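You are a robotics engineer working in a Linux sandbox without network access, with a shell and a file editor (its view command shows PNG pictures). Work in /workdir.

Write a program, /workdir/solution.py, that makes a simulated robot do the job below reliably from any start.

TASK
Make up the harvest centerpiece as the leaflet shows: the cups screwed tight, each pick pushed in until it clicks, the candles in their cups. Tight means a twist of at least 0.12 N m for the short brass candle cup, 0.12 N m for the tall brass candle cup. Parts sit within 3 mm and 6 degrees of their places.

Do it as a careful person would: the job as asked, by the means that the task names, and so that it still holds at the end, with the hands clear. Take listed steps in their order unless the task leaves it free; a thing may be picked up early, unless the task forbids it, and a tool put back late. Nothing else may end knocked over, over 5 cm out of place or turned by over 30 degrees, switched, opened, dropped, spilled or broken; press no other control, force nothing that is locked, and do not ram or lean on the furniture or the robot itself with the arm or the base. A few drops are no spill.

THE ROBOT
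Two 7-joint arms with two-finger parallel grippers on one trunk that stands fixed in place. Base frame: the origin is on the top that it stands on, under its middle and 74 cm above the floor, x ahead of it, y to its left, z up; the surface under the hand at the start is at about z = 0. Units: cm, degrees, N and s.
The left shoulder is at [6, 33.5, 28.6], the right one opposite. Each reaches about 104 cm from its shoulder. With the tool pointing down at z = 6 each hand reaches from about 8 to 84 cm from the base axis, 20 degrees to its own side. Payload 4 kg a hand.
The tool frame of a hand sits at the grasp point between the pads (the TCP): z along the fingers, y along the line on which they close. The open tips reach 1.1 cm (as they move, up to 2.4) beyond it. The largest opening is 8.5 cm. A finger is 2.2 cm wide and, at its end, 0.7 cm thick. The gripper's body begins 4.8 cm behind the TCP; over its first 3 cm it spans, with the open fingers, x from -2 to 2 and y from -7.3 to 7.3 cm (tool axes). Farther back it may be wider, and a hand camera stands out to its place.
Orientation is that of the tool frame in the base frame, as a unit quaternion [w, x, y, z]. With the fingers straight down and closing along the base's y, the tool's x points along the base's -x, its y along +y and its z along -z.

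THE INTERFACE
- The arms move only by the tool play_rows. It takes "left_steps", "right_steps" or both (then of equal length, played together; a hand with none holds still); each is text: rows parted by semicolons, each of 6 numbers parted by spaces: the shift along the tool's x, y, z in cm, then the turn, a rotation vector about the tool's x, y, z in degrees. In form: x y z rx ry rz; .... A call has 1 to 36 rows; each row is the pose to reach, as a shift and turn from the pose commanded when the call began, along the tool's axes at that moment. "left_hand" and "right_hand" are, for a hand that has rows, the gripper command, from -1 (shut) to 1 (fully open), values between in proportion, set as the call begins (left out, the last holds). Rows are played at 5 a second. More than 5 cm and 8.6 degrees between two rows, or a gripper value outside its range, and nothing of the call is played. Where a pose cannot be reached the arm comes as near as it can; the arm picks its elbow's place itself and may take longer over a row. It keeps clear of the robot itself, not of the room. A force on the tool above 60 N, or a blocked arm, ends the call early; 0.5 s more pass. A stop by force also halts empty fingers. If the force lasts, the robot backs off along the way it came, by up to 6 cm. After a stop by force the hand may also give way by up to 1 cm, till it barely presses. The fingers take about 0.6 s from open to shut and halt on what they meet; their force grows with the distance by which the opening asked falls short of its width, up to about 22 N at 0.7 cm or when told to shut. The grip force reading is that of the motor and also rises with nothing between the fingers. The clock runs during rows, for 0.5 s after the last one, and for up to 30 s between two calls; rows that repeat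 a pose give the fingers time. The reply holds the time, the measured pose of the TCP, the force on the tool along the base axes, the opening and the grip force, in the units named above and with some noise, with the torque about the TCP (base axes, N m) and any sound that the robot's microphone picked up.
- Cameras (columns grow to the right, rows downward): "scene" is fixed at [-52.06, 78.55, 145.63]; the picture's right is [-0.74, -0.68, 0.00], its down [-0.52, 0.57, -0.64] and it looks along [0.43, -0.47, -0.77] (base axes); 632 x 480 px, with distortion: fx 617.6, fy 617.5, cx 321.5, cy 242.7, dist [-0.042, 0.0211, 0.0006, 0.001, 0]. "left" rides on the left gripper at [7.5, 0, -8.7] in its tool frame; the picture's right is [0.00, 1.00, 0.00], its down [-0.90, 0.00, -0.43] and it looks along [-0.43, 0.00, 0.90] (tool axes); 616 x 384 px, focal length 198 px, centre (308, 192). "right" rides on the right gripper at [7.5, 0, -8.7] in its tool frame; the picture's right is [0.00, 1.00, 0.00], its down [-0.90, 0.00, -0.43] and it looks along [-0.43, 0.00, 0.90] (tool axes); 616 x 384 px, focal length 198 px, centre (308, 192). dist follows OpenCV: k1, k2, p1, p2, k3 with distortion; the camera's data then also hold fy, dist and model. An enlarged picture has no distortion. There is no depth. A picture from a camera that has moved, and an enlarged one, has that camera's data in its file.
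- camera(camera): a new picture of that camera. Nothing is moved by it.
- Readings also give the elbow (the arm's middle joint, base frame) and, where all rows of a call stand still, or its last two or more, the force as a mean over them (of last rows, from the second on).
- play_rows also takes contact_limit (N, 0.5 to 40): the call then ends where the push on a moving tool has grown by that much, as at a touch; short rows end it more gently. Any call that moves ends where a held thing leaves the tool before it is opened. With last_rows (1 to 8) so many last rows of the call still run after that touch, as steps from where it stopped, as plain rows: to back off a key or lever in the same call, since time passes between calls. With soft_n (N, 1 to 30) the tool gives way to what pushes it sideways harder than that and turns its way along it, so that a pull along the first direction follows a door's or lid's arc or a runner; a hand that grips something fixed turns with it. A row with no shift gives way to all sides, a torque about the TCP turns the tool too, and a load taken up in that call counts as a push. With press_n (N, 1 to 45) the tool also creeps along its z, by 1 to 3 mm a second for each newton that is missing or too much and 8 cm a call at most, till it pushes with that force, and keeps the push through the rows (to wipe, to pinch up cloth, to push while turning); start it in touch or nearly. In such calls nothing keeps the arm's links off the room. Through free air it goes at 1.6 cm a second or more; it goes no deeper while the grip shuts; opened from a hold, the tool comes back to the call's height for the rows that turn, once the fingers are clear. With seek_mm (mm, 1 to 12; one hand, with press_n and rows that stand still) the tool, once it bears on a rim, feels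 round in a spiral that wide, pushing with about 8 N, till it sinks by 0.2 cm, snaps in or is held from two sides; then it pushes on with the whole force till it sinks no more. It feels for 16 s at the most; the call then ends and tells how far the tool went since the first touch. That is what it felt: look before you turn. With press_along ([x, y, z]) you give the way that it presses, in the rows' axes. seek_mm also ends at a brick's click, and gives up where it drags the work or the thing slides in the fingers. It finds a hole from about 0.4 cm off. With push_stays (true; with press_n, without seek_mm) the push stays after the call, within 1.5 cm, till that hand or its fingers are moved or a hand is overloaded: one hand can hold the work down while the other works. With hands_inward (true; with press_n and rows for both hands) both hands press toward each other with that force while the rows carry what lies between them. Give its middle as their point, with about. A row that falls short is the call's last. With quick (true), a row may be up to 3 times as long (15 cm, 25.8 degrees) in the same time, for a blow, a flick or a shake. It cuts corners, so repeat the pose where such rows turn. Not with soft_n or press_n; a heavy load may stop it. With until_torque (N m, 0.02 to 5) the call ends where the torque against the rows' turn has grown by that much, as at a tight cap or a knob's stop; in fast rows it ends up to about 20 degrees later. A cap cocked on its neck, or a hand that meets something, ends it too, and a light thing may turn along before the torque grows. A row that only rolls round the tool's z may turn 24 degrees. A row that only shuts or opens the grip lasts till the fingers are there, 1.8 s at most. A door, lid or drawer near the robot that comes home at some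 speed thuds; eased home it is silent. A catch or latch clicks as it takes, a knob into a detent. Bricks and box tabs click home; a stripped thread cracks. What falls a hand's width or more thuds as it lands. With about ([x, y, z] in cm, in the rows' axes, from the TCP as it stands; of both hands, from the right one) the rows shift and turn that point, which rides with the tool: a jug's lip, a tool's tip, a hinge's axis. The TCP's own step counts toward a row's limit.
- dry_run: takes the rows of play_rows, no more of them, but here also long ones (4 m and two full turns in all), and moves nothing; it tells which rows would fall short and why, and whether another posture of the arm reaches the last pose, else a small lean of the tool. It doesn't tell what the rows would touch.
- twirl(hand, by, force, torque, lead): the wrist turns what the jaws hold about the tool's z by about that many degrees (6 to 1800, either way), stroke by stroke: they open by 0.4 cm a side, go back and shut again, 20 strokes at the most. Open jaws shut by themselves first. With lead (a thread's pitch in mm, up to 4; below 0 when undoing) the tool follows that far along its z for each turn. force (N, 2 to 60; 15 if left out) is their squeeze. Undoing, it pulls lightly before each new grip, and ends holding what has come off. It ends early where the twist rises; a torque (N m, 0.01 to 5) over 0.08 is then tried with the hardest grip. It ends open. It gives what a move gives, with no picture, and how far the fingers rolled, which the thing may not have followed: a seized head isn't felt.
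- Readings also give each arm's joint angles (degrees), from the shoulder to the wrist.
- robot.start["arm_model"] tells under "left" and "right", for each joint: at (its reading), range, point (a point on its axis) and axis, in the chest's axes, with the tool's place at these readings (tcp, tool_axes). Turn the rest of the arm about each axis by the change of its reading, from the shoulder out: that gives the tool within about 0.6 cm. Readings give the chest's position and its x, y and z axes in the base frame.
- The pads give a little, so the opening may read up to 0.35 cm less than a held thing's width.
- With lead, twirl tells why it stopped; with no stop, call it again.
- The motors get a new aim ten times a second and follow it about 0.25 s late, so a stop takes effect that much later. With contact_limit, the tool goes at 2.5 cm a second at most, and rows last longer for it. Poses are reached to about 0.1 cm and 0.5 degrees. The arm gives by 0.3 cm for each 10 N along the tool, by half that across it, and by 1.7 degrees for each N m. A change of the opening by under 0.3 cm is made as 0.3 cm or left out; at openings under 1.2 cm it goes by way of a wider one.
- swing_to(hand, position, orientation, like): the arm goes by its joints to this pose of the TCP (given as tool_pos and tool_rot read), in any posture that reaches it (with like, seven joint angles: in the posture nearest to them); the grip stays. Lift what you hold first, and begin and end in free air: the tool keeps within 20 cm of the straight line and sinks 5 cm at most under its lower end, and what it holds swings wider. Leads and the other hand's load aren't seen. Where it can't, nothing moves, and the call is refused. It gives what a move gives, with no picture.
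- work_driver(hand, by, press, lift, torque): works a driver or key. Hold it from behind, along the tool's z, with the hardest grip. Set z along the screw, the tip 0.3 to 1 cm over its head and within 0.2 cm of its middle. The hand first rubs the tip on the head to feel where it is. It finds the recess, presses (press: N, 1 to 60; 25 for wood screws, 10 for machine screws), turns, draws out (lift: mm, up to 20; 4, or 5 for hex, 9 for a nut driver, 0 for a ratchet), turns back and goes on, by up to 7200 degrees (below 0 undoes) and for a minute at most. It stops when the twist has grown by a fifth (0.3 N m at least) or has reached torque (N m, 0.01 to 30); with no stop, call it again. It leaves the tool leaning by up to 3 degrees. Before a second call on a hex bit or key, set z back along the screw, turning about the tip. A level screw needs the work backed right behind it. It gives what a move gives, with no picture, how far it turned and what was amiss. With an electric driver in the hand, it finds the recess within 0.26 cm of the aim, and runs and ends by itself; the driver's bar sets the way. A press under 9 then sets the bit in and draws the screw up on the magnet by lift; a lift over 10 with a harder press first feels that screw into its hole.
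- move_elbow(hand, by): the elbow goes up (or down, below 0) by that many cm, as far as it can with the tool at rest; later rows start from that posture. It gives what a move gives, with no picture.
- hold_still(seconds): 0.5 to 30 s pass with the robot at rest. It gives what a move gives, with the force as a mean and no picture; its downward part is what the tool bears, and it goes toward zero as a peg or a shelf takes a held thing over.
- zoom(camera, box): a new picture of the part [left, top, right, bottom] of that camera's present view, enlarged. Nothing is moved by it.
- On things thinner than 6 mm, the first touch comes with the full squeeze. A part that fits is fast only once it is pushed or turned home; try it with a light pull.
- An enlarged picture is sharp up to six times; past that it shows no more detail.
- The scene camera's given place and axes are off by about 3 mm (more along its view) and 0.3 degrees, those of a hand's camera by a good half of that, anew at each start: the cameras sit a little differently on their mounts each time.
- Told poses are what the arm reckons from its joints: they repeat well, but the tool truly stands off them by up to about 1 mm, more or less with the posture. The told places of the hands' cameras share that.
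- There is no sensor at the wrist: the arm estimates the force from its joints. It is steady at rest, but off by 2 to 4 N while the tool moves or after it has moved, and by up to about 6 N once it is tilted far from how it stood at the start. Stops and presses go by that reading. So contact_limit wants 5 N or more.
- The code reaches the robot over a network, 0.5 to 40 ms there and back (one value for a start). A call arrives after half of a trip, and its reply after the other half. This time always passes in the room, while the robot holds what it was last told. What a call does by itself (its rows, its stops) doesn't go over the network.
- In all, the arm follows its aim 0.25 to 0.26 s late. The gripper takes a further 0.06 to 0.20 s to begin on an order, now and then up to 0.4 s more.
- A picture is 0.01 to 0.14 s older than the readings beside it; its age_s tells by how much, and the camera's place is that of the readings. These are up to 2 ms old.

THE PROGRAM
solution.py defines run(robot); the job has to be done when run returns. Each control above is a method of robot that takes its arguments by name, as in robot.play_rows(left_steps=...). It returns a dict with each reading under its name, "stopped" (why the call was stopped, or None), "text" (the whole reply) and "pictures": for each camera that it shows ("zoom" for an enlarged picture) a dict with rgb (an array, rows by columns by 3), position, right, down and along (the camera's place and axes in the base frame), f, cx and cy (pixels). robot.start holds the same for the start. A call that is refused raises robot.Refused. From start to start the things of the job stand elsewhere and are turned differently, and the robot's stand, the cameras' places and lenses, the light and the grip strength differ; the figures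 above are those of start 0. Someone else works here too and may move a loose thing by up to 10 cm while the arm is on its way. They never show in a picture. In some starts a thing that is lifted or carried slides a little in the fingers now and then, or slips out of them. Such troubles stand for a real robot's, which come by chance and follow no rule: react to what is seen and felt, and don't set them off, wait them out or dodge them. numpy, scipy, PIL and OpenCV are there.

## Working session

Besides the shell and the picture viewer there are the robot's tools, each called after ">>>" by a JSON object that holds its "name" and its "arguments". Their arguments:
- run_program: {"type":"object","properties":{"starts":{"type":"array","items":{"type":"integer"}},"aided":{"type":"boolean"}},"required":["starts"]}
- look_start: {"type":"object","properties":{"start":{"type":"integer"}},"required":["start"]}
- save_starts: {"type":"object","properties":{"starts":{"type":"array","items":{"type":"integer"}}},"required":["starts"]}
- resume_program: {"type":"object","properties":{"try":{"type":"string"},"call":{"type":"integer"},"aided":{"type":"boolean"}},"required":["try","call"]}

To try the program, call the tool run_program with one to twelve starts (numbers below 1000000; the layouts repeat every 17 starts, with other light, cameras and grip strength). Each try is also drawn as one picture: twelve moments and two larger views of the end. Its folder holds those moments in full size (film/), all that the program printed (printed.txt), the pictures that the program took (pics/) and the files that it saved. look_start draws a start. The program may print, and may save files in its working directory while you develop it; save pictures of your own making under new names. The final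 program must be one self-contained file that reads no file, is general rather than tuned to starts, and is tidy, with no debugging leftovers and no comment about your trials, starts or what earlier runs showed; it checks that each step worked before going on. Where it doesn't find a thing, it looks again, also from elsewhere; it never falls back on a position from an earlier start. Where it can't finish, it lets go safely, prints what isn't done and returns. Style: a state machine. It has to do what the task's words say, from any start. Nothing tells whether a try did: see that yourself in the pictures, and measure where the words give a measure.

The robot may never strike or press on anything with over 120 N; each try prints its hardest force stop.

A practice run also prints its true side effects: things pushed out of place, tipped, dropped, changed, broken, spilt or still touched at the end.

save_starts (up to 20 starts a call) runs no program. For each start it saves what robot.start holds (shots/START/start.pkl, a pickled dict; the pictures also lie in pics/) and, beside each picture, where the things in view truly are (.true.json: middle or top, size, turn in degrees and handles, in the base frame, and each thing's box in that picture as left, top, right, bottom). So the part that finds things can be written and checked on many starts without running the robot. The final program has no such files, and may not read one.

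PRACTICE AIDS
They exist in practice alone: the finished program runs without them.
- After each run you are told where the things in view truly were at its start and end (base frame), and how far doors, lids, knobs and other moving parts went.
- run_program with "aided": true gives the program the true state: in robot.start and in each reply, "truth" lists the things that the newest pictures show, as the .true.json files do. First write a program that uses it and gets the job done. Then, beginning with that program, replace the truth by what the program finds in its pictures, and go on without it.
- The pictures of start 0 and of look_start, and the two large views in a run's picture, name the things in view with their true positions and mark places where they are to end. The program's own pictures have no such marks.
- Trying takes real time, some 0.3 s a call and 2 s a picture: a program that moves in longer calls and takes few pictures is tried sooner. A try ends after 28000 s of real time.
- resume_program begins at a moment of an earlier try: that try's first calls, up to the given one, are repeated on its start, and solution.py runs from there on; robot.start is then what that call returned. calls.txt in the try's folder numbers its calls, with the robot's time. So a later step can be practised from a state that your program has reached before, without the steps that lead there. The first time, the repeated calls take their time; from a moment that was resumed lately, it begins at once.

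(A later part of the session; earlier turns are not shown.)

```bash
cd /workdir && for f in build.sh truescene.py truesight.py spy.py fake.py lg.sh vis.py data.py evalfit.py evalsurvey.py pics.py; do echo "#### $f"; cat dev/$f; done
```

```text
#### build.sh
#!/bin/bash
# build.sh true|dev|final
cd /workdir
case $1 in
true) cat src/[1-4]*.py dev/truescene.py dev/truesight.py src/[6-9]*.py dev/spy.py > solution.py;;
dev) cat src/*.py dev/truescene.py dev/spy.py $2 > solution.py;;
final) cat src/*.py > solution.py;;
esac
python3 -c "import ast;ast.parse(open('solution.py').read())" && wc -l solution.py
#### truescene.py
KIND_OF={'short brass':SHORT_CUP,'tall brass':TALL_CUP,'green leaf':LEAF,'yellow velvet':YELLOW_PUMPKIN,'orange velvet':ORANGE_PUMPKIN,'purple peony':PURPLE_PEONY,'pink peony':PINK_PEONY,'red taper':RED_CANDLE,'cream taper':CREAM_CANDLE}
def kind_of(t):
    return next((k for n,k in KIND_OF.items() if t['name'].startswith(n)),None)
def true_part(t):
    k=kind_of(t); return Part(k,np.array(t['centre'],float)-UP*t['size'][2]/2)
def fill_scene(sc,T):
    sc.holders={}; sc.loose=[]
    for t in T:
        pose=np.array([*t['centre'][:2],t['yaw']],float)
        if 'board' in t['name']: sc.board=Block(BOARD_SIZE,pose)
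    for t in T:
        pose=np.array([*t['centre'][:2],t['yaw']],float)
        if 'leaflet' in t['name']: sc.leaflet=Leaflet(LEAFLET_SIZE,pose)
        elif 'pick holder' in t['name']: sc.holders['pick']=Block(HOLDERS['pick'][0],pose)
        elif 'taper holder' in t['name']: sc.holders['candle']=Block(HOLDERS['candle'][0],pose)
        elif kind_of(t):
            p=true_part(t)
            if not any(s.kind is p.kind and np.linalg.norm(sc.berth(s).foot-p.foot)<1 for s in sc.seated): sc.loose.append(p)
#### truesight.py


# ================= DEV ONLY: sight by truth
CAMP=np.array([7.5,0,-8.7]); CAMA=np.array([-0.4305,0,0.9026]); CAMD=np.array([-0.9026,0,-0.4305])
class Sight:
    def __init__(s,arms,scene): s.arms,s.scene=arms,scene; s.cal=set()
    def zoom(s,arm,P,mag):
        d=np.array(P)-arm.place-arm.axes@CAMP; z=d@arm.axes@CAMA
        u=308+198.2*(d@arm.axes[:,1])/z; v=192+198.2*(d@arm.axes@CAMD)/z; w,h=308/mag,192/mag
        u=np.clip(u,w,616-w); v=np.clip(v,h,384-h)
        return arm.call('zoom',camera=arm.side,box=[float(u-w),float(v-h),float(u+w),float(v+h)])
    def overview(s,arm):
        arm.call('camera',camera=arm.side); arm.call('zoom',camera=arm.side,box=[154,60,462,252]); return []
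    def read_table(s,views):
        s.arms[0].call('camera',camera='scene')
        fill_scene(s.scene,[t for t in s.spy.T if t['tilt']<20])
    def calibrated(s,arm): return arm.side in s.cal
    def board_view(s,arm): return s.zoom(arm,s.scene.board.point([0,0,3]),1.6)
    def calibrate(s,arm,views): s.cal.add(arm.side)
    def near(s,rep,kind,p):
        c=[t for t in rep['truth'] if kind_of(t) is kind]
        return min(c,key=lambda t:np.linalg.norm(t['centre']-p)) if c else None
    def locate(s,arm,part):
        p=part.at(part.kind.height/2); t=s.near(s.zoom(arm,p,2.5),part.kind,p)
        if t is None or np.linalg.norm(t['centre']-p)>1: t=s.near(arm.call('camera',camera=arm.side),part.kind,p)
        if t is None or t['tilt']>20 or np.linalg.norm(t['centre']-p)>11: raise Trouble('not seen')
        if np.linalg.norm(t['centre']-p)>1: print('MOVED',part.kind.name,p.round(1),t['centre'])
        part.foot=true_part(t).foot
    def held(s,arm,hold):
        mine=hold.part(arm.place,arm.axes); p=mine.at(hold.kind.height/2)
        t=s.near(s.zoom(arm,mine.at(hold.kind.grip*.35),2.2 if hold.kind.family=='candle' else 2.6),hold.kind,p)
        if t is None or np.linalg.norm(t['centre']-p)>3: raise Trouble('lost')
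        d=t['centre']-p
        if np.linalg.norm(d)>.2 or t['tilt']>2:
            print('SLID',hold.kind.name,(arm.axes.T@d).round(2),t['tilt']); return Hold.of(Part(hold.kind,mine.foot+d,mine.axis),arm.place,arm.axes)
        return hold
    def measure_board(s,arm,seat):
        rep=s.zoom(arm,s.scene.seat_point(seat,3),1.5)
        for t in rep['truth']:
            if 'board' in t['name']: s.scene.board.pose=np.array([*t['centre'][:2],t['yaw']],float)
    def confirm(s,arm,seat):
        p=s.scene.seat_point(seat,seat.floor+seat.kind.height/2); t=s.near(s.zoom(arm,p,2.2),seat.kind,p)
        s.spy.log('CONFIRM',seat.kind.name,t and (np.round(t['centre']-p,1),t['tilt']))
        if t is None or np.linalg.norm(t['centre']-p)>.45: print('BAD SEAT',seat.kind.name,t and (np.round(t['centre']-p,1),t['tilt']))
#### spy.py


# ================= DEV ONLY: logging wrapper
import pickle,time,sys
class Spy:
    def __init__(s,robot):
        s.robot=robot; s.start=robot.start; s.Refused=robot.Refused; s.n=0; s.f=open('log.txt','w'); s.job=None
        s.last={}; s.T=[]; s.tag=''
        s.merge(robot.start.get('truth',[]))
    def merge(s,truth):
        for name in {t['name'] for t in truth}:
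            new=[t for t in truth if t['name']==name]; old=[t for t in s.T if t['name']==name]
            n=2 if any(k in name for k in('short','cream','green')) else 1
            old.sort(key=lambda o:-min(np.linalg.norm(np.array(o['centre'])-t['centre']) for t in new))
            keep=[o for o in old[:n-len(new)] if len(old)==n or min(np.linalg.norm(np.array(o['centre'])-t['centre']) for t in new)>1]
            s.T=[t for t in s.T if t['name']!=name]+new+keep
    def log(s,*a): print(*a,file=s.f,flush=True)
    def __getattr__(s,name):
        fn=getattr(s.robot,name)
        def call(**kw):
            st=[]; fr=sys._getframe(1)
            while fr:
                if type(fr.f_locals.get('self')).__name__ in('Job','Sight') and fr.f_code.co_name!='run': st.append(fr.f_code.co_name)
                fr=fr.f_back
            st='.'.join(st[::-1]); side=kw.get('hand') or kw.get('camera') or ('left' if 'left_steps' in kw else 'right')
            try: rep=fn(**kw)
            except s.Refused as e: s.log('REFUSED',st,name,side,e); raise
            s.n+=1; s.last.update({k:v for k,v in rep.items() if k.startswith(('left_','right_'))})
            if 'truth' in rep: s.truth=rep['truth']; s.merge(rep['truth'])
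            o={k:v for k,v in kw.items() if k in('contact_limit','press_n','seek_mm','by','left_hand','right_hand')}
            g=lambda k:np.round(s.last.get(f'{side}_{k}',0),2).tolist()
            if name in('zoom','camera'):
                c=dict(next(iter(rep['pictures'].values()))); c['png']=cv2.imencode('.png',c.pop('rgb')[...,::-1])[1].tobytes()
                j=s.job; h=j and j.hold; pl=j and j.plan
                c.update(truth=rep.get('truth'),all=list(s.T),side=side,state=st,box=kw.get('box'),readings=dict(s.start,pictures=None,**{k:v for k,v in s.last.items()}),
                         hold=h and (h.kind.name,h.foot,h.axis),seat=pl and pl.seat and SEATS.index(pl.seat),kind=pl and pl.part and pl.part.kind.name,
                         seated=j and [SEATS.index(x) for x in j.scene.seated])
                pickle.dump(c,open('p%04d.pkl'%s.n,'wb')); s.log(s.n,rep.get('time_s'),st,name,side,s.held(side)); return rep
            extra=' | '.join(l for l in rep['text'].split('\n') if l.startswith(('heard','stopped','fingers','strokes','the ')))
            s.log(s.n,rep.get('time_s'),st,name,side,o or '','p',g('tool_pos'),'w',g('width'),'F',g('contact_force'),'q',np.round(g('joint angles')).astype(int).tolist(),extra[:200],s.held(side))
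            return rep
        return call
    def held(s,side):
        j=s.job
        if not(j and j.hold and j.arm.side==side and s.T): return ''
        p=np.array(s.last[side+'_tool_pos']); R=Rotation.from_quat(np.roll(s.last[side+'_tool_rot'],-1)).as_matrix()
        c=[t for t in getattr(s,'truth',[]) if kind_of(t) is j.hold.kind]
        if not c: return 'HELD?'
        t=min(c,key=lambda t:np.linalg.norm(t['centre']-p)); mine=j.hold.part(p,R)
        return 'HELD d=%s tilt %s/%.0f'%(np.round(R.T@(t['centre']-mine.at(j.hold.kind.height/2)),2).tolist(),t['tilt'],angle_between(mine.axis,UP))
def run(robot):
    spy=Spy(robot); job=Job(spy); spy.job=job; job.sight.spy=spy
    t0=time.process_time()
    try: job.run()
    finally: print('calls',spy.n,'cpu %.0f'%(time.process_time()-t0),'troubles',sum(job.troubles.values()))
#### fake.py
"""Kinematic stand-in robot for logic tests: python3 dev/fake.py 0 1 2"""
import sys,pickle,time,glob,os,copy
sys.path.insert(0,'/workdir/dev')
files=sorted(glob.glob('/workdir/src/[1-4]*.py'))+['/workdir/dev/truescene.py','/workdir/dev/truesight.py']+sorted(glob.glob('/workdir/src/[6-9]*.py'))+['/workdir/dev/spy.py']
for f in files: exec(compile(open(f).read(),f,'exec'))
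from layouts import layout
def full_layout(n):
    T=layout(n); ph=[t for t in T if 'pick holder' in t['name']][0]
    for name,loc in (('purple peony pick',(3.4,-6.8)),('pink peony pick',(-3.4,-6.8))):
        if not any(t['name']==name for t in T):
            c=np.array(ph['centre'])+spin(UP,ph['yaw'])@[*loc,2.6]; T.append(dict(name=name,centre=c.tolist(),size=[4.3,4.3,7.2],yaw=0,tilt=0))
    if sum('short' in t['name'] for t in T)<2: T.append(dict(name='short brass candle cup',centre=[3,-14,2.1],size=[3,3,4.2],yaw=0,tilt=0))
    return T
class Fake:
    class Refused(Exception): pass
    def __init__(s,n):
        s.start=pickle.load(open(f'/workdir/shots/{n}/start.pkl','rb')); s.T=full_layout(n); s.start['truth']=s.T
        s.ch={k:Chain(s.start['arm_model'][k],np.array(s.start['chest position'])) for k in('left','right')}
        s.q={k:np.array(s.start[k+'_joint angles']) for k in s.ch}; s.w={k:8.52 for k in s.ch}; s.held={}; s.t=0; s.tw=0
        s.pose={k:[a[0] for a in s.ch[k].forward(s.q[k])[:2]] for k in s.ch}
    def rep(s,text='',**kw):
        r=dict(stopped=None,text=text,time_s=round(s.t,1),pictures={'zoom':dict(rgb=np.zeros((2,2,3),np.uint8))})
        for k in s.ch:
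            p,R=s.pose[k]
            if k in s.held: t,rel=s.held[k]; t['centre']=(p+R@rel).round(2).tolist()
            r.update({k+'_tool_pos':p,k+'_tool_rot':np.roll(Rotation.from_matrix(R).as_quat(),1),k+'_joint angles':s.q[k],k+'_width':s.w[k],k+'_contact_force':[0,0,0]})
        r['truth']=copy.deepcopy(s.T); r.update(kw); return r
    def camera(s,**k): return s.rep()
    zoom=camera
    def swing_to(s,hand,position,orientation,like):
        s.t+=.7+np.abs(np.array(like)-s.q[hand]).max()/20; s.q[hand]=np.array(like); s.pose[hand]=[a[0] for a in s.ch[hand].forward(s.q[hand])[:2]]; return s.rep()
    def twirl(s,hand,**k):
        s.tw+=1; s.w[hand]=4.2
        if hand in s.held: s.pose[hand][0]=s.pose[hand][0]-.3*UP; s.rep(); del s.held[hand]; s.t+=100; return s.rep(stopped='twist',**{'fingers rolled':1075})
        return s.rep(stopped='twist',**{'fingers rolled':5})
    def play_rows(s,**k):
        h='left' if 'left_steps' in k else 'right'; rows=np.array([r.split() for r in k[h+'_steps'].split(';')],float); s.t+=.5+len(rows)/5
        d=np.diff(np.vstack([np.zeros(6),rows]),axis=0)
        if np.linalg.norm(d[:,:3],axis=1).max()>5 or np.linalg.norm(d[:,3:],axis=1).max()>8.6 or len(rows)>36: raise s.Refused('rows')
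        p,R=s.pose[h]
        if h+'_hand' in k:
            w=(k[h+'_hand']+1)*4.26
            if w<.1:
                c=[t for t in s.T if kind_of(t) and np.linalg.norm(np.array(t['centre'][:2])-p[:2])<1]
                c.sort(key=lambda t:-t['centre'][2])
                if c: s.held[h]=(c[0],R.T@(c[0]['centre']-p)); w=kind_of(c[0]).width
            else: s.held.pop(h,None)
            s.w[h]=w
        p2,R2=p+R@rows[-1,:3],R@Rotation.from_rotvec(rows[-1,3:],degrees=True).as_matrix()
        if np.abs(rows).max()>0:
            q,room=s.ch[h].inverse(p2,R2)
            if room[0]>-5 or abs(s.q[h][2])>1:
                s.pose[h]=[p2,R2]
                if abs(s.q[h][2])<1: s.q[h]=q[0]
        text=''
        if 'press_n' in k and h in s.held and kind_of(s.held[h][0]).family=='pick' and k['press_n']==10: s.pose[h][0]=s.pose[h][0]-.55*UP; text='heard: snap'
        return s.rep(text)
if __name__=='__main__':
    for n in map(int,sys.argv[1:]):
        os.makedirs(f'/tmp/fake{n}',exist_ok=True); os.chdir(f'/tmp/fake{n}')
        rb=Fake(n); print('start',n,end=' '); run(rb); print('  sim time %.0f'%rb.t,flush=True)
#### lg.sh
#!/bin/bash
# lg.sh run from to  : compact log lines by call number
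awk -v a=$2 -v b=$3 '{ if ($1 ~ /^[0-9]+$/) n=$1; if (n>=a && n<=b) print }' /workdir/runs/$1/log.txt | sed -E "s/stopped in row [0-9]+ \([a-z ]*\): //; s/play_rows //; s/the force on the tool changed by as much as was asked; the commanded pose now lies on the row.s line, as far along as the tool got/TOUCH/; s/, /,/g; s/(_hand': -?[0-9]\.[0-9]{2})[0-9]*/\1/; s/'//g" | cut -c1-${4:-230}
#### vis.py
"""Offline harness: views from saved pictures."""
import sys,glob,time; sys.path.insert(0,'/workdir/dev')
for f in sorted(glob.glob('/workdir/src/[1-7]*.py'))+['/workdir/dev/truescene.py']: exec(compile(open(f).read(),f,'exec'))
from pics import *
class Run:
    def __init__(s,name):
        s.name=name; s.P=[c for c in pics(name) if c['side']!='scene']; c=s.P[0]
        s.start=dict(c['readings'],pictures={k:dict(f=198.2,rgb=c['rgb']) for k in('left','right')}); s.rd=dict(s.start)
        s.arms=[Arm(s,k,s.rd) for k in('left','right')]; s.eyes={a.side:Eye(a,b) for a,b in zip(s.arms,s.arms[::-1])}
    def view(s,c):
        s.rd.update(c['readings']); v=View(c,s.eyes[c['side']]); v.c=c; v.tool=(v.eye.arm.place,v.eye.arm.axes); return v
    def views(s,state,side=None): return [s.view(c) for c in s.P if c['state']==state and side in(None,c['side'])]
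    def scene(s,c):
        sc=Scene(); fill_scene(sc,c['all']); return sc
    def balance(s):
        for side,e in s.eyes.items():
            g=plane(np.arange(0,45,1.5),np.arange(-40,60,1.5))
            e.grey=np.median(np.concatenate([v.sample(v.chroma,g)[v.sees(g)] for v in s.views('survey',side)[:4]]),axis=0)
    def calibrate(s):
        s.balance()
        for side,e in s.eyes.items():
            V=s.views('survey.calibrate',side)[:3]; b=s.scene(V[0].c).board; b=turn_board(V,b); calibrate_eye(e,V,b); e.board=b
def runs(pat='0[1-9][0-9]_*'): return [r.split('/')[-1] for r in sorted(glob.glob('/workdir/runs/'+pat)) if len(glob.glob(r+'/p[0-9]*.pkl'))>10]
def u8(v): return np.clip(v.rgb,0,255).astype(np.uint8).copy()
def dots(im,px,col=(0,255,255),r=0):
    for p in np.reshape(px,(-1,2)):
        if abs(p).max()<3000: cv2.circle(im,(int(round(p[0])),int(round(p[1]))),r,col,-1)
    return im
def rays(v,px): return unit(np.concatenate([(px-v.centre)/v.f,np.ones(px.shape[:-1]+(1,))],-1))@v.axes.T
KINDS={k.name:k for k in KIND_OF.values()}
def truth_of(v,kind,near):
    c=[t for t in v.c['truth'] or [] if kind_of(t) is kind]
    return min(c,key=lambda t:np.linalg.norm(t['centre']-near)) if c else None
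def crop(v,part,size=300,up=3,draw=True,col=(0,255,255)):
    """enlarged crop round a part with its contour"""
    s,e,o=contour(part,v.place); a,b=v.project(s),v.project(e); lo,hi=a.min(0),a.max(0); mid=(lo+hi)/2; k=min(size*.9/max(hi-lo),6)
    M=np.array([[k,0,size/2-k*mid[0]],[0,k,size/2-k*mid[1]]]); im=cv2.warpAffine(np.uint8(255*(v.rgb/255)**.7),M,(size,size),flags=cv2.INTER_CUBIC)
    if draw:
        for p in ((a+b)/2-mid)*k+size/2: cv2.circle(im,tuple(np.int32(np.rint(p))),0,col,-1)
        for p in (a-mid)*k+size/2: cv2.circle(im,tuple(np.int32(np.rint(p))),0,col,-1)
    return im
#### data.py
"""samples(kinds,states) -> (run, view, true part, hiding) with calibrated eyes"""
exec(open('/workdir/dev/vis.py').read())
import os
def get_run(name):
    R=Run(name); f=f'/workdir/runs/{name}/cal.pkl'
    if not os.path.exists(f):
        R.calibrate(); pickle.dump({k:(e.error,e.grey) for k,e in R.eyes.items()},open(f,'wb'))
    for k,(err,g) in pickle.load(open(f,'rb')).items(): R.eyes[k].error,R.eyes[k].grey=err,g
    return R
def hiding_of(R,c,part):
    sc=R.scene(c); others=[p for p in sc.loose if np.linalg.norm(p.at(p.kind.height/2)-part.at(part.kind.height/2))>1.2]
    sp=Space()
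    for t in others+list(sc.holders.values()): sp=sp+t.screen()
    return sp
def samples(kinds,states,names=None):
    for name in names or runs('01[56]*'):
        R=get_run(name)
        for c in R.P:
            if c['state'] in states and c['f']>300 and (kinds is None or c['kind'] in kinds):
                v=R.view(c); k=KINDS[c['kind']]; t=truth_of(v,k,v.tool[0])
                if t is None or t['tilt']>3: continue
                p=true_part(t); yield R,v,p,hiding_of(R,c,p)
        R.P=None
#### evalfit.py
"""evalfit.py locate|held 'cfg1' 'cfg2'.. : errors of the outline fit from perturbed starts, in heading-aligned frame"""
exec(open('/workdir/dev/data.py').read())
cv2.setNumThreads(1); mode=sys.argv[1]; cfgs=sys.argv[2:] or ['']; res={}; worst=[]; n=0
for R,v,p,h in samples(None,('approach',) if mode=='locate' else ('grasp','aim'),runs(os.environ.get('RUNS','01[56]*'))):
  k=p.kind; T=v.tool[1]; F=np.column_stack([np.cross(T[:,1],UP),T[:,1],UP]); n+=1
  if mode!='locate' and (p.foot[2]<1 or v.c['hold'] is None): continue
  for ci,cfg in enumerate(cfgs):
    HELD=[.2,.05,.35,.5,1.5,0]; COARSE=.15; LOC=.6; exec(cfg); rng=np.random.default_rng(n)
    for slid in ((0,) if mode=='locate' else (0,1)):
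        if mode=='locate':
            q0=Part(k,p.foot+np.r_[rng.normal(size=2)*.4,0]); q=fit_part([v],q0,h,[LOC,LOC,0,0,0,0],.25)
        else:
            g=p.at(k.grip); turn=spin(T[:,1],rng.normal()*(1.5 if slid else .3)); g2=g+F@(rng.normal(size=3)*[.15 if slid else .07,.03,.1 if slid else .04]+[0,0,.4*slid])
            q0=Part(k,g2+turn@(p.foot-g),turn@UP); q=fit_part([v],q0,h,HELD,COARSE,axes=F)
        e=np.r_[F.T@(q.foot-p.foot),np.degrees(F.T@q.axis)[:2],match(part_edges([v],q,h),.1)]
        res.setdefault((ci,k.name.split()[-1],slid),[]).append(e)
        if ci==len(cfgs)-1: worst.append((np.hypot(*e[:2])/{'cup':1,'pick':2,'candle':1.3}[k.family],R.name,v.c['n'],crop(v,q,400)))
        worst=sorted(worst,key=lambda w:-w[0])[:8]
np.set_printoptions(precision=2,suppress=True,linewidth=200)
for k in sorted(res):
    e=np.array(res[k]); print('%d %-8s%d %3d'%(*k,len(e)),'mean',e.mean(0)[[0,2,3]],'sd',e.std(0)[:4],'max',np.abs(e).max(0)[:2],*(('match min',e.min(0)[5:]) if k[0]==k[2]==0 else ()))
print([(round(float(w[0]),2),w[1][-2:],w[2]) for w in worst]); sheet([w[3] for w in worst],f'/workdir/dev/{mode}.png',4)
#### evalsurvey.py
"""evalsurvey.py runs-pattern : every survey in those runs vs truth"""
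exec(open('/workdir/dev/data.py').read())
cv2.setNumThreads(1); verbose=len(sys.argv)>2
for name in runs(sys.argv[1]):
    R=get_run(name); P=[c for c in R.P if c['state'] in('survey','survey.overview')]; R.P=None
    for k in range(0,len(P),12):
        if k and (k>12 or len(P)-k<12): continue
        V=[R.view(c) for c in P[k:k+12]]; c=P[k+11]; true=Scene(); true.seated=[SEATS[i] for i in c['seated'] or []]; true.board=R.scene(c).board
        fill_scene(true,c['all']); sc=Scene(); sc.seated=list(true.seated); t0=time.time()
        if k: sc.leaflet=true.leaflet; sc.board=Block(BOARD_SIZE,true.board.pose.copy())
        S=Survey(V,sc); S.find_blocks(); t1=time.time()
        f=Survey.fitted; log=[]
        def fitted(s,p,sp):
            r=f(s,p,sp); log.append(r); return r
        S.fitted=lambda p,sp:fitted(S,p,sp); S.find_parts([c['hold'] and KINDS[c['hold'][0]]] if c['hold'] else [])
        blocks=[np.abs(((a.pose-b.pose)+90)%180-90).round(1).tolist() for a,b in [(sc.board,true.board)]+[(sc.holders.get(f_) or Block(0,np.zeros(3)),true.holders[f_]) for f_ in true.holders]]
        errs=[min([np.linalg.norm(p.at(p.kind.height/2)-q.at(q.kind.height/2)) for q in true.loose if q.kind is p.kind]+[99]) for p in sc.loose]
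        print(name,k,blocks,'seated %d/%d'%(len(sc.seated),len(true.seated)),'loose %d'%len(sc.loose),'err',np.round(errs,1).tolist(),'t %.0f %.0f'%(t1-t0,time.time()-t1),flush=True)
        for p in sc.loose:
            if not p.upright: print('    LYING',p.kind.name,p.at(p.kind.height/2).round(1),p.axis.round(2),[(t['centre'],t['tilt'],t['yaw']) for t in c['all'] if kind_of(t) is p.kind])
        if verbose: print('    ',[(p.kind.name[:4]+('' if p.upright else '-'),round(float(s),2),int(any(p is q for q in sc.loose))) for s,p in sorted(log,key=lambda r:-r[0])[:9]],'seats',[round(float(S.shows(sc.placed(s))),2) for s in SEATS] if k else '')
#### pics.py
import glob,pickle,cv2,numpy as np
def load(f):
    c=pickle.load(open(f,'rb')); c['rgb']=cv2.imdecode(np.frombuffer(c['png'],np.uint8),1)[...,::-1].copy(); c['file']=f; c['n']=int(f[-8:-4]); return c
def pics(run,state=None):
    for f in sorted(glob.glob(f'/workdir/runs/{run}/p[0-9]*.pkl')):
        c=load(f)
        if state is None or c['state']==state or (state.endswith('*') and c['state'].startswith(state[:-1])): yield c
def sheet(ims,out,cols=3,scale=1,flip=True):
    ims=[np.ascontiguousarray(i[::-1,::-1] if flip else i) for i in ims]
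    if scale!=1: ims=[cv2.resize(i,None,fx=scale,fy=scale,interpolation=cv2.INTER_AREA) for i in ims]
    h=max(i.shape[0] for i in ims); w=max(i.shape[1] for i in ims)
    M=np.zeros((h*((len(ims)+cols-1)//cols),w*min(cols,len(ims)),3),np.uint8)
    for k,i in enumerate(ims):
        if i.ndim==2: i=np.dstack([i]*3)
        M[h*(k//cols):h*(k//cols)+i.shape[0],w*(k%cols):w*(k%cols)+i.shape[1]]=i
    cv2.imwrite(out,M[...,::-1])
```

View /workdir/start0/pics/000_scene.png

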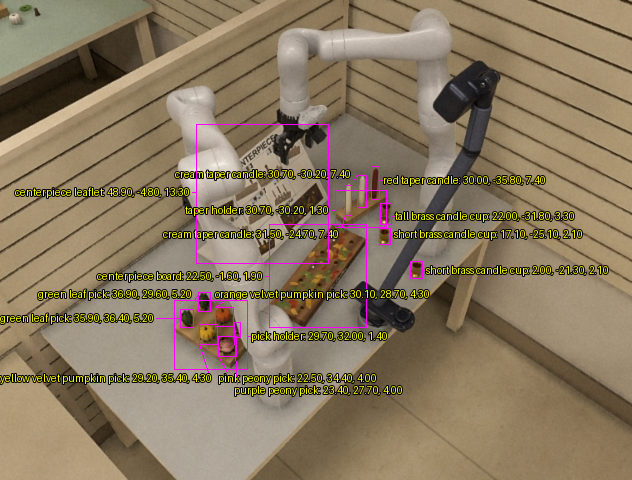

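```bash
cd /workdir && dev/lg.sh 015_start1 1 130 200 | cut -c1-210
```

```text
1 1.4 survey left  p [20.9,78.15,34.06] w 8.51 F [0.1,0.3,0.5] q [-58,23,22,72,-8,86,-101]  
2 2.3 survey right  p [37.64,0.19,34.03] w 8.51 F [-1.2,1.4,-0.7] q [46,20,0,75,0,84,134]  
3 5.1 survey.park swing_to right  p [35.05,-32.9,66.17] w 8.51 F [-0.1,0.6,-0.7] q [1,-15,0,60,0,100,120]  
4 13.6 survey swing_to left  p [24.0,50.01,35.01] w 8.51 F [0.5,0.7,0.6] q [-42,-9,1,106,0,82,53]  
5 None survey camera left 
6 None survey zoom left 
7 21.7 survey swing_to left  p [26.0,20.03,34.96] w 8.51 F [1.1,1.1,0.9] q [28,-10,-4,107,0,83,-91]  
8 None survey camera left 
9 None survey zoom left 
10 24.6 survey.park swing_to left  p [35.08,32.93,66.13] w 8.51 F [-0.9,0.2,2.3] q [-1,-15,0,60,0,100,-91]  
11 26.4 survey swing_to right  p [37.14,-28.93,64.24] w 8.51 F [-0.8,-1.8,0.9] q [8,-12,0,60,1,100,101]  
12 36.9 survey swing_to right  p [23.98,1.98,35.03] w 8.51 F [-1.5,-2.1,1.6] q [61,11,-2,86,0,83,-93]  
13 None survey camera right 
14 None survey zoom right 
15 42.3 survey swing_to right  p [23.96,-22.0,34.97] w 8.51 F [0.5,-0.3,2.1] q [31,-14,0,110,0,83,-1]  
16 None survey camera right 
17 None survey zoom right 
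18 None survey camera scene 
19 48.1 survey.calibrate swing_to right  p [23.67,19.1,20.97] w 8.51 F [-0.5,-1.0,0.7] q [71,37,0,72,0,71,-100]  
20 None survey.calibrate zoom right 
21 53.8 survey.calibrate swing_to right  p [23.68,19.15,20.96] w 8.51 F [0.4,0.2,1.1] q [70,37,-2,72,2,71,-1]  
22 None survey.calibrate zoom right 
23 59.6 survey.calibrate swing_to right  p [23.73,19.1,20.99] w 8.51 F [-1.2,-1.2,-0.1] q [69,37,-4,72,2,71,98]  
24 None survey.calibrate zoom right 
25 61.9 survey.calibrate.park swing_to right  p [44.97,-5.16,47.43] w 8.51 F [0.1,-0.5,1.1] q [34,11,-2,66,1,85,98]  
26 64.2 survey.calibrate.park swing_to right  p [35.04,-32.89,66.12] w 8.51 F [-0.7,0.2,-0.9] q [1,-15,1,60,1,100,97]  
27 68.0 survey.calibrate swing_to left  p [23.69,19.11,20.94] w 8.51 F [-0.5,0.8,0.5] q [29,-4,-8,130,0,53,-99]  
28 None survey.calibrate zoom left 
29 73.8 survey.calibrate swing_to left  p [23.67,19.09,20.95] w 8.51 F [-0.1,1.1,0.3] q [33,-4,-4,130,0,54,0]  
30 None survey.calibrate zoom left 
31 79.5 survey.calibrate swing_to left  p [23.69,19.11,20.95] w 8.51 F [-0.3,0.6,1.7] q [38,-4,0,130,0,53,100]  
32 None survey.calibrate zoom left 
33 87.6 approach right {right_hand: 0.14} p [35.08,-32.86,66.1] w 4.92 F [-0.8,-0.2,-0.9] q [2,-15,1,60,1,100,97]  
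34 91.4 approach.reach.park swing_to left  p [35.03,32.88,66.12] w 8.51 F [0.0,0.3,0.9] q [2,-15,1,60,1,100,99]  
35 94.8 approach.reach swing_to right  p [38.11,0.27,38.74] w 4.92 F [-0.7,0.1,-0.6] q [45,12,0,80,-1,77,45]  
36 98.2 approach.reach swing_to right  p [5.09,8.08,8.02] w 4.92 F [-0.5,0.3,0.2] q [88,39,-2,99,-1,54,-9]  
37 99.1 approach.reach right  p [5.1,8.08,8.03] w 4.92 F [-0.6,0.9,0.6] q [88,39,-2,99,-1,54,-9]  
38 None approach zoom right 
39 100.0 grasp right  p [5.15,8.17,7.93] w 4.92 F [-1.6,0.5,0.0] q [88,39,-2,99,-1,54,-9]  
40 101.0 grasp right  p [5.05,8.1,8.03] w 4.92 F [-1.1,-0.1,0.2] q [88,39,-2,99,-1,54,-9]  
41 103.7 grasp right {contact_limit: 12} p [5.1,8.07,3.45] w 4.92 F [-0.3,-0.3,1.0] q [88,44,-2,100,-1,48,-9]  
42 105.6 grasp right {right_hand: -1.0} p [5.1,8.07,3.46] w 2.89 F [-0.4,-0.3,1.0] q [88,44,-2,100,-1,48,-9]  
43 107.3 grasp right  p [5.11,8.05,8.04] w 2.89 F [-1.3,-1.7,-0.2] q [88,39,-2,99,-1,54,-10]  HELD d=[0.01,-0.02,-0.02] tilt 0/0
44 None grasp zoom right HELD d=[0.01,-0.02,-0.02] tilt 0/0
45 108.9 carry.reach swing_to right  p [18.57,12.21,13.23] w 2.89 F [0.3,-1.6,-0.9] q [74,40,-1,84,1,68,-20]  HELD d=[0.07,-0.05,-0.04] tilt 5/5
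46 110.6 carry.reach swing_to right  p [34.02,10.0,7.17] w 2.89 F [-1.6,-0.1,0.9] q [56,50,-1,76,-1,67,-6]  HELD d=[0.04,-0.08,0.0] tilt 0/0
47 111.5 carry.reach right  p [34.0,9.98,7.25] w 2.89 F [-1.7,-0.9,0.7] q [56,50,-1,76,-1,66,-6]  HELD d=[0.05,-0.08,-0.02] tilt 0/0
48 None aim zoom right HELD d=[0.05,-0.08,-0.02] tilt 0/0
49 113.4 aim right  p [33.95,9.93,3.92] w 2.89 F [-1.0,-1.6,0.6] q [56,52,-1,78,-1,62,-6]  HELD d=[0.04,-0.0,-0.05] tilt 0/0
50 114.3 aim right  p [33.97,9.99,3.95] w 2.89 F [-0.7,-0.4,0.0] q [56,53,0,76,-1,63,-6]  HELD d=[0.08,-0.06,-0.03] tilt 1/0
51 115.6 set_down.lower right {contact_limit: 7} p [33.99,9.98,3.45] w 2.89 F [0.6,-1.0,1.5] q [56,53,-1,77,-1,62,-6]  HELD d=[0.07,-0.07,-0.02] tilt 0/0
52 117.4 release right {right_hand: 0.02} p [33.98,9.99,3.36] w 4.41 F [0.4,-0.8,-0.2] q [56,53,-1,77,-1,62,-6]  HELD d=[0.05,-0.05,-0.11] tilt 0/0
53 118.9 release right  p [33.99,9.97,7.05] w 4.35 F [0.2,-1.0,1.0] q [55,50,-1,76,-1,66,-6]  
54 None check zoom right 
55 121.4 approach right {right_hand: 0.14} p [33.98,9.98,7.13] w 4.88 F [-0.2,-0.5,0.4] q [56,50,-1,76,-1,66,-6]  
56 122.4 approach.reach swing_to right  p [40.83,12.49,13.47] w 4.88 F [-1.6,0.0,1.7] q [51,44,-1,74,0,62,-8]  
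57 123.9 approach.reach swing_to right  p [34.02,10.06,7.99] w 4.88 F [0.0,-0.2,-1.5] q [56,42,-1,91,1,48,-7]  
58 124.8 approach.reach right  p [33.94,10.16,8.02] w 4.88 F [0.6,-0.9,-0.8] q [56,42,-1,90,0,48,-7]  
59 None approach zoom right 
60 125.7 grasp right  p [34.02,10.12,8.02] w 4.88 F [0.1,-0.8,-1.0] q [56,42,-1,90,0,48,-7]  
61 128.4 grasp right {contact_limit: 12} p [34.0,10.09,3.4] w 4.88 F [-1.2,0.2,0.8] q [56,46,-1,92,1,42,-7]  
62 129.3 grasp right {contact_limit: 12} p [34.03,10.07,3.56] w 4.88 F [-0.7,-0.2,0.1] q [56,46,-1,92,1,42,-7]  
63 130.3 grasp right {contact_limit: 12} p [33.96,10.13,3.47] w 4.88 F [-0.7,0.1,-0.9] q [56,46,-1,92,1,42,-8]  
64 132.2 grasp right {right_hand: -1.0} p [33.99,10.12,3.56] w 2.89 F [0.1,-0.1,1.3] q [56,46,-1,92,1,42,-8]  
65 133.9 grasp right  p [33.94,10.08,7.98] w 2.89 F [0.1,-0.6,-1.5] q [56,42,-1,90,1,48,-8]  HELD d=[-0.0,-0.04,0.02] tilt 0/0
66 None grasp zoom right HELD d=[-0.0,-0.04,0.02] tilt 0/0
67 135.4 carry.reach swing_to right  p [37.16,15.05,10.98] w 2.89 F [-0.5,-0.8,0.7] q [56,44,-1,79,1,54,-8]  HELD d=[0.0,-0.13,0.02] tilt 3/3
68 137.9 carry.reach swing_to right  p [28.91,30.16,10.16] w 2.89 F [0.1,0.0,-1.2] q [70,61,0,44,0,76,-10]  HELD d=[-0.01,-0.12,-0.0] tilt 1/0
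69 138.8 carry.reach right  p [28.99,30.05,10.22] w 2.89 F [0.4,-0.1,-0.5] q [70,61,0,44,0,75,-10]  HELD d=[0.01,-0.11,-0.04] tilt 1/0
70 None aim zoom right HELD d=[0.01,-0.11,-0.04] tilt 1/0
71 None aim zoom right HELD d=[0.01,-0.11,-0.04] tilt 1/0
72 140.4 aim right  p [28.91,30.19,7.87] w 2.89 F [-0.4,-0.9,-0.7] q [70,62,0,45,0,73,-10]  HELD d=[-0.04,-0.1,0.01] tilt 1/0
73 141.3 aim right  p [28.95,30.16,7.85] w 2.89 F [-0.6,-1.1,-1.1] q [70,62,-1,46,0,72,-10]  HELD d=[0.02,-0.05,-0.01] tilt 0/0
74 142.8 screw.lower right {contact_limit: 7} p [29.01,30.1,6.91] w 2.89 F [2.1,2.5,0.6] q [70,63,0,46,0,71,-10]  HELD d=[-0.05,-0.1,-0.05] tilt 0/0
75 144.7 screw.press right {press_n: 5} p [29.01,30.1,6.91] w 2.89 F [2.1,-0.1,4.5] q [70,63,0,46,0,71,-10]  HELD d=[-0.05,-0.1,-0.05] tilt 0/0
76 206.4 screw twirl right {by: 1300} p [29.01,30.16,6.71] w 4.41 F [-0.2,0.2,0.7] q [78,64,24,45,-22,75,-160] fingers rolled: 880.0 | strokes: 6 HELD d=[0.06,0.09,0.05] tilt 0/1
77 241.8 screw twirl right {by: 1300} p [29.04,30.15,6.68] w 4.35 F [-1.3,0.0,0.7] q [68,64,-6,44,6,73,-16] fingers rolled: 193.0 | strokes: 4 | stopped: the twist at the wrist rose to the torque aske
78 253.4 screw twirl right {by: 1300} p [29.04,30.13,6.69] w 4.35 F [-1.1,-0.7,1.2] q [68,64,-4,44,4,73,-26] fingers rolled: 2.0 | strokes: 2 | stopped: the twist at the wrist rose to the torque asked
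79 255.0 release right {right_hand: 0.02} p [29.04,30.13,6.69] w 4.35 F [-0.8,-0.6,1.1] q [68,64,-4,44,4,73,-26]  HELD d=[-0.09,-0.08,0.13] tilt 0/1
80 256.5 release right  p [29.06,30.12,10.36] w 4.35 F [-1.7,-0.5,0.3] q [68,62,-4,42,4,77,-26]  
81 None check zoom right 
CONFIRM short cup (array([-0.,-0., 0.]),0)
82 260.5 approach left {left_hand: 0.14} p [35.06,32.86,66.1] w 4.92 F [-0.1,0.3,0.6] q [2,-15,1,60,1,100,99]  
83 263.1 approach.reach.park swing_to right  p [51.89,-0.94,46.21] w 4.35 F [-1.2,0.2,-0.1] q [35,23,0,51,1,89,-26]  
84 265.5 approach.reach.park swing_to right  p [35.02,-32.92,66.09] w 4.35 F [-1.2,-0.7,-0.2] q [0,-15,0,60,0,100,-26]  
85 267.6 approach.reach swing_to left  p [38.46,27.59,61.37] w 4.92 F [-0.2,0.7,1.9] q [10,-11,1,66,0,96,87]  
86 271.0 approach.reach swing_to left  p [36.66,-0.47,35.09] w 4.92 F [-0.3,0.8,1.7] q [42,13,-4,85,-1,73,34]  
87 274.3 approach.reach swing_to left  p [9.44,-5.87,7.98] w 4.92 F [0.1,1.2,0.7] q [81,36,-1,104,-5,51,-18]  
88 275.2 approach.reach left  p [9.37,-5.96,8.02] w 4.92 F [0.4,0.9,0.3] q [81,36,0,104,-5,51,-18]  
89 None approach zoom left 
90 276.2 grasp left  p [9.45,-5.89,7.98] w 4.92 F [0.3,1.2,-0.1] q [81,37,-1,104,-5,51,-18]  
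91 278.7 grasp left {contact_limit: 12} p [9.33,-5.86,3.49] w 4.92 F [-0.2,1.6,-0.1] q [81,41,-1,106,-5,44,-18]  
92 279.6 grasp left {contact_limit: 12} p [9.42,-5.92,3.49] w 4.92 F [-0.5,1.6,0.4] q [80,41,-1,106,-6,44,-17]  
93 281.5 grasp left {left_hand: -1.0} p [9.43,-5.92,3.5] w 2.89 F [0.0,1.3,0.6] q [80,41,-1,106,-6,44,-17]  
94 283.2 grasp left  p [9.42,-5.92,8.03] w 2.89 F [0.1,1.6,-1.5] q [81,36,-1,104,-5,51,-18]  HELD d=[0.01,-0.01,0.03] tilt 1/1
95 None grasp zoom left HELD d=[0.01,-0.01,0.03] tilt 1/1
96 285.0 carry.reach swing_to left  p [21.76,-8.14,19.1] w 2.89 F [-0.2,0.0,-0.2] q [66,20,-1,106,-2,46,-11]  HELD d=[-0.07,-0.02,0.06] tilt 17/20
97 286.8 carry.reach swing_to left  p [20.5,1.9,13.75] w 2.89 F [0.5,0.9,-0.2] q [59,22,-3,115,-4,48,10]  HELD d=[-0.08,-0.0,0.07] tilt 6/8
98 288.7 carry.reach swing_to left  p [34.12,10.05,7.18] w 2.89 F [0.1,1.0,-0.5] q [37,35,0,109,-2,47,-6]  HELD d=[-0.1,-0.01,0.0] tilt 3/0
99 289.6 carry.reach left  p [33.99,9.96,7.17] w 2.89 F [0.4,1.1,-0.3] q [37,35,0,109,-2,47,-6]  HELD d=[-0.07,-0.02,-0.02] tilt 3/0
100 None aim zoom left HELD d=[-0.07,-0.02,-0.02] tilt 3/0
101 291.6 aim left  p [34.03,9.96,3.97] w 2.89 F [0.3,0.2,-1.3] q [38,39,0,110,-2,42,-6]  HELD d=[-0.04,0.03,0.01] tilt 3/0
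102 292.5 aim left  p [34.1,9.97,4.01] w 2.89 F [0.0,0.8,-1.4] q [37,39,-1,110,-2,43,-5]  HELD d=[0.01,0.01,0.04] tilt 3/0
103 293.4 aim left  p [34.11,9.98,4.01] w 2.89 F [0.0,0.8,-1.4] q [37,39,-1,110,-2,43,-5]  HELD d=[0.0,0.03,0.04] tilt 3/0
104 294.8 set_down.lower left {contact_limit: 7} p [34.09,10.0,3.57] w 2.89 F [-1.1,1.1,0.3] q [37,39,0,111,-2,41,-6] TOUCH HELD d=[0.01,0.04,-0.0] tilt 2/0
105 296.5 release left {left_hand: 0.02} p [34.09,10.0,3.57] w 4.35 F [-0.8,0.7,-0.1] q [37,39,0,111,-2,41,-6]  HELD d=[-0.02,-0.04,0.11] tilt 0/0
106 298.0 release left  p [34.11,9.99,7.28] w 4.35 F [-0.6,-0.3,-0.6] q [37,35,0,110,-2,47,-6]  
107 None check zoom left 
108 299.9 approach right {right_hand: 0.14} p [35.05,-32.89,66.11] w 4.85 F [-0.9,-0.6,-0.1] q [0,-15,0,60,0,100,-26]  
109 302.1 approach.reach.park swing_to left  p [48.29,17.87,37.25] w 4.31 F [0.2,-0.3,0.7] q [19,10,0,85,-1,73,-6]  
110 304.9 approach.reach.park swing_to left  p [35.08,32.82,66.1] w 4.31 F [0.2,0.1,0.0] q [0,-15,0,60,0,100,-6]  
111 307.1 approach.reach swing_to right  p [50.32,-8.8,40.87] w 4.85 F [-0.9,-1.1,0.2] q [27,14,-2,75,1,74,-27]  
112 309.1 approach.reach swing_to right  p [33.96,10.08,8.0] w 4.85 F [-0.3,-1.0,-1.0] q [56,42,-1,90,1,48,-28]  
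113 310.1 approach.reach right  p [34.03,10.15,7.99] w 4.85 F [-0.4,-0.8,-0.7] q [56,42,-1,90,1,48,-28]  
114 None approach zoom right 
115 311.0 grasp right  p [33.95,10.07,7.95] w 4.85 F [-1.4,-0.8,-0.3] q [56,42,-1,90,1,48,-27]  
116 313.5 grasp right {contact_limit: 12} p [34.08,10.08,3.51] w 4.85 F [-0.6,-0.5,0.1] q [56,46,-1,92,1,42,-27]  
117 314.4 grasp right {contact_limit: 12} p [34.0,10.16,3.54] w 4.85 F [-0.9,0.0,-0.2] q [56,46,-1,92,1,42,-28]  
118 315.3 grasp right {contact_limit: 12} p [33.95,10.08,3.54] w 4.85 F [-0.7,0.7,-0.2] q [56,46,-1,92,1,42,-28]  
119 317.2 grasp right {right_hand: -1.0} p [33.96,10.09,3.55] w 2.89 F [-1.1,0.6,-0.2] q [56,46,-1,92,1,42,-28]  
120 318.9 grasp right  p [34.0,10.09,8.02] w 2.89 F [-0.9,-0.4,-1.0] q [56,42,-1,90,1,48,-27]  HELD d=[-0.04,-0.01,-0.03] tilt 0/0
121 None grasp zoom right HELD d=[-0.04,-0.01,-0.03] tilt 0/0
122 320.4 carry.reach swing_to right  p [38.15,14.43,19.06] w 2.89 F [-1.4,-0.7,-1.7] q [55,31,-1,89,0,45,-21]  HELD d=[-0.05,-0.07,-0.03] tilt 15/15
123 322.0 carry.reach swing_to right  p [22.64,6.88,10.2] w 2.89 F [-1.1,0.2,-0.1] q [67,32,-1,106,1,42,-28]  HELD d=[-0.06,-0.05,0.05] tilt 0/0
124 322.9 carry.reach right  p [22.73,6.97,10.15] w 2.89 F [-0.6,-0.2,0.3] q [66,32,-1,106,0,43,-28]  HELD d=[-0.03,-0.04,0.0] tilt 0/0
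125 None aim zoom right HELD d=[-0.03,-0.04,0.0] tilt 0/0
126 None aim zoom right HELD d=[-0.03,-0.04,0.0] tilt 0/0
127 324.5 aim right  p [22.69,6.87,7.86] w 2.89 F [-1.0,-0.9,-0.8] q [67,34,-1,107,1,39,-28]  HELD d=[-0.01,-0.02,0.01] tilt 0/0
128 325.4 aim right  p [22.69,6.88,7.86] w 2.89 F [-1.0,-1.1,-1.0] q [67,34,-1,107,1,39,-28]  HELD d=[-0.02,-0.01,0.01] tilt 0/0
129 326.9 screw.lower right {contact_limit: 7} p [22.69,6.92,6.93] w 2.89 F [-2.2,-1.9,1.7] q [66,35,-1,108,1,37,-28]  HELD d=[0.02,-0.05,-0.02] tilt 0/0
130 328.8 screw.press right {press_n: 5} p [22.69,6.92,6.93] w 2.89 F [-3.1,-3.1,3.3] q [66,35,-1,108,1,37,-28]  HELD d=[0.02,-0.05,-0.02] tilt 0/0
```

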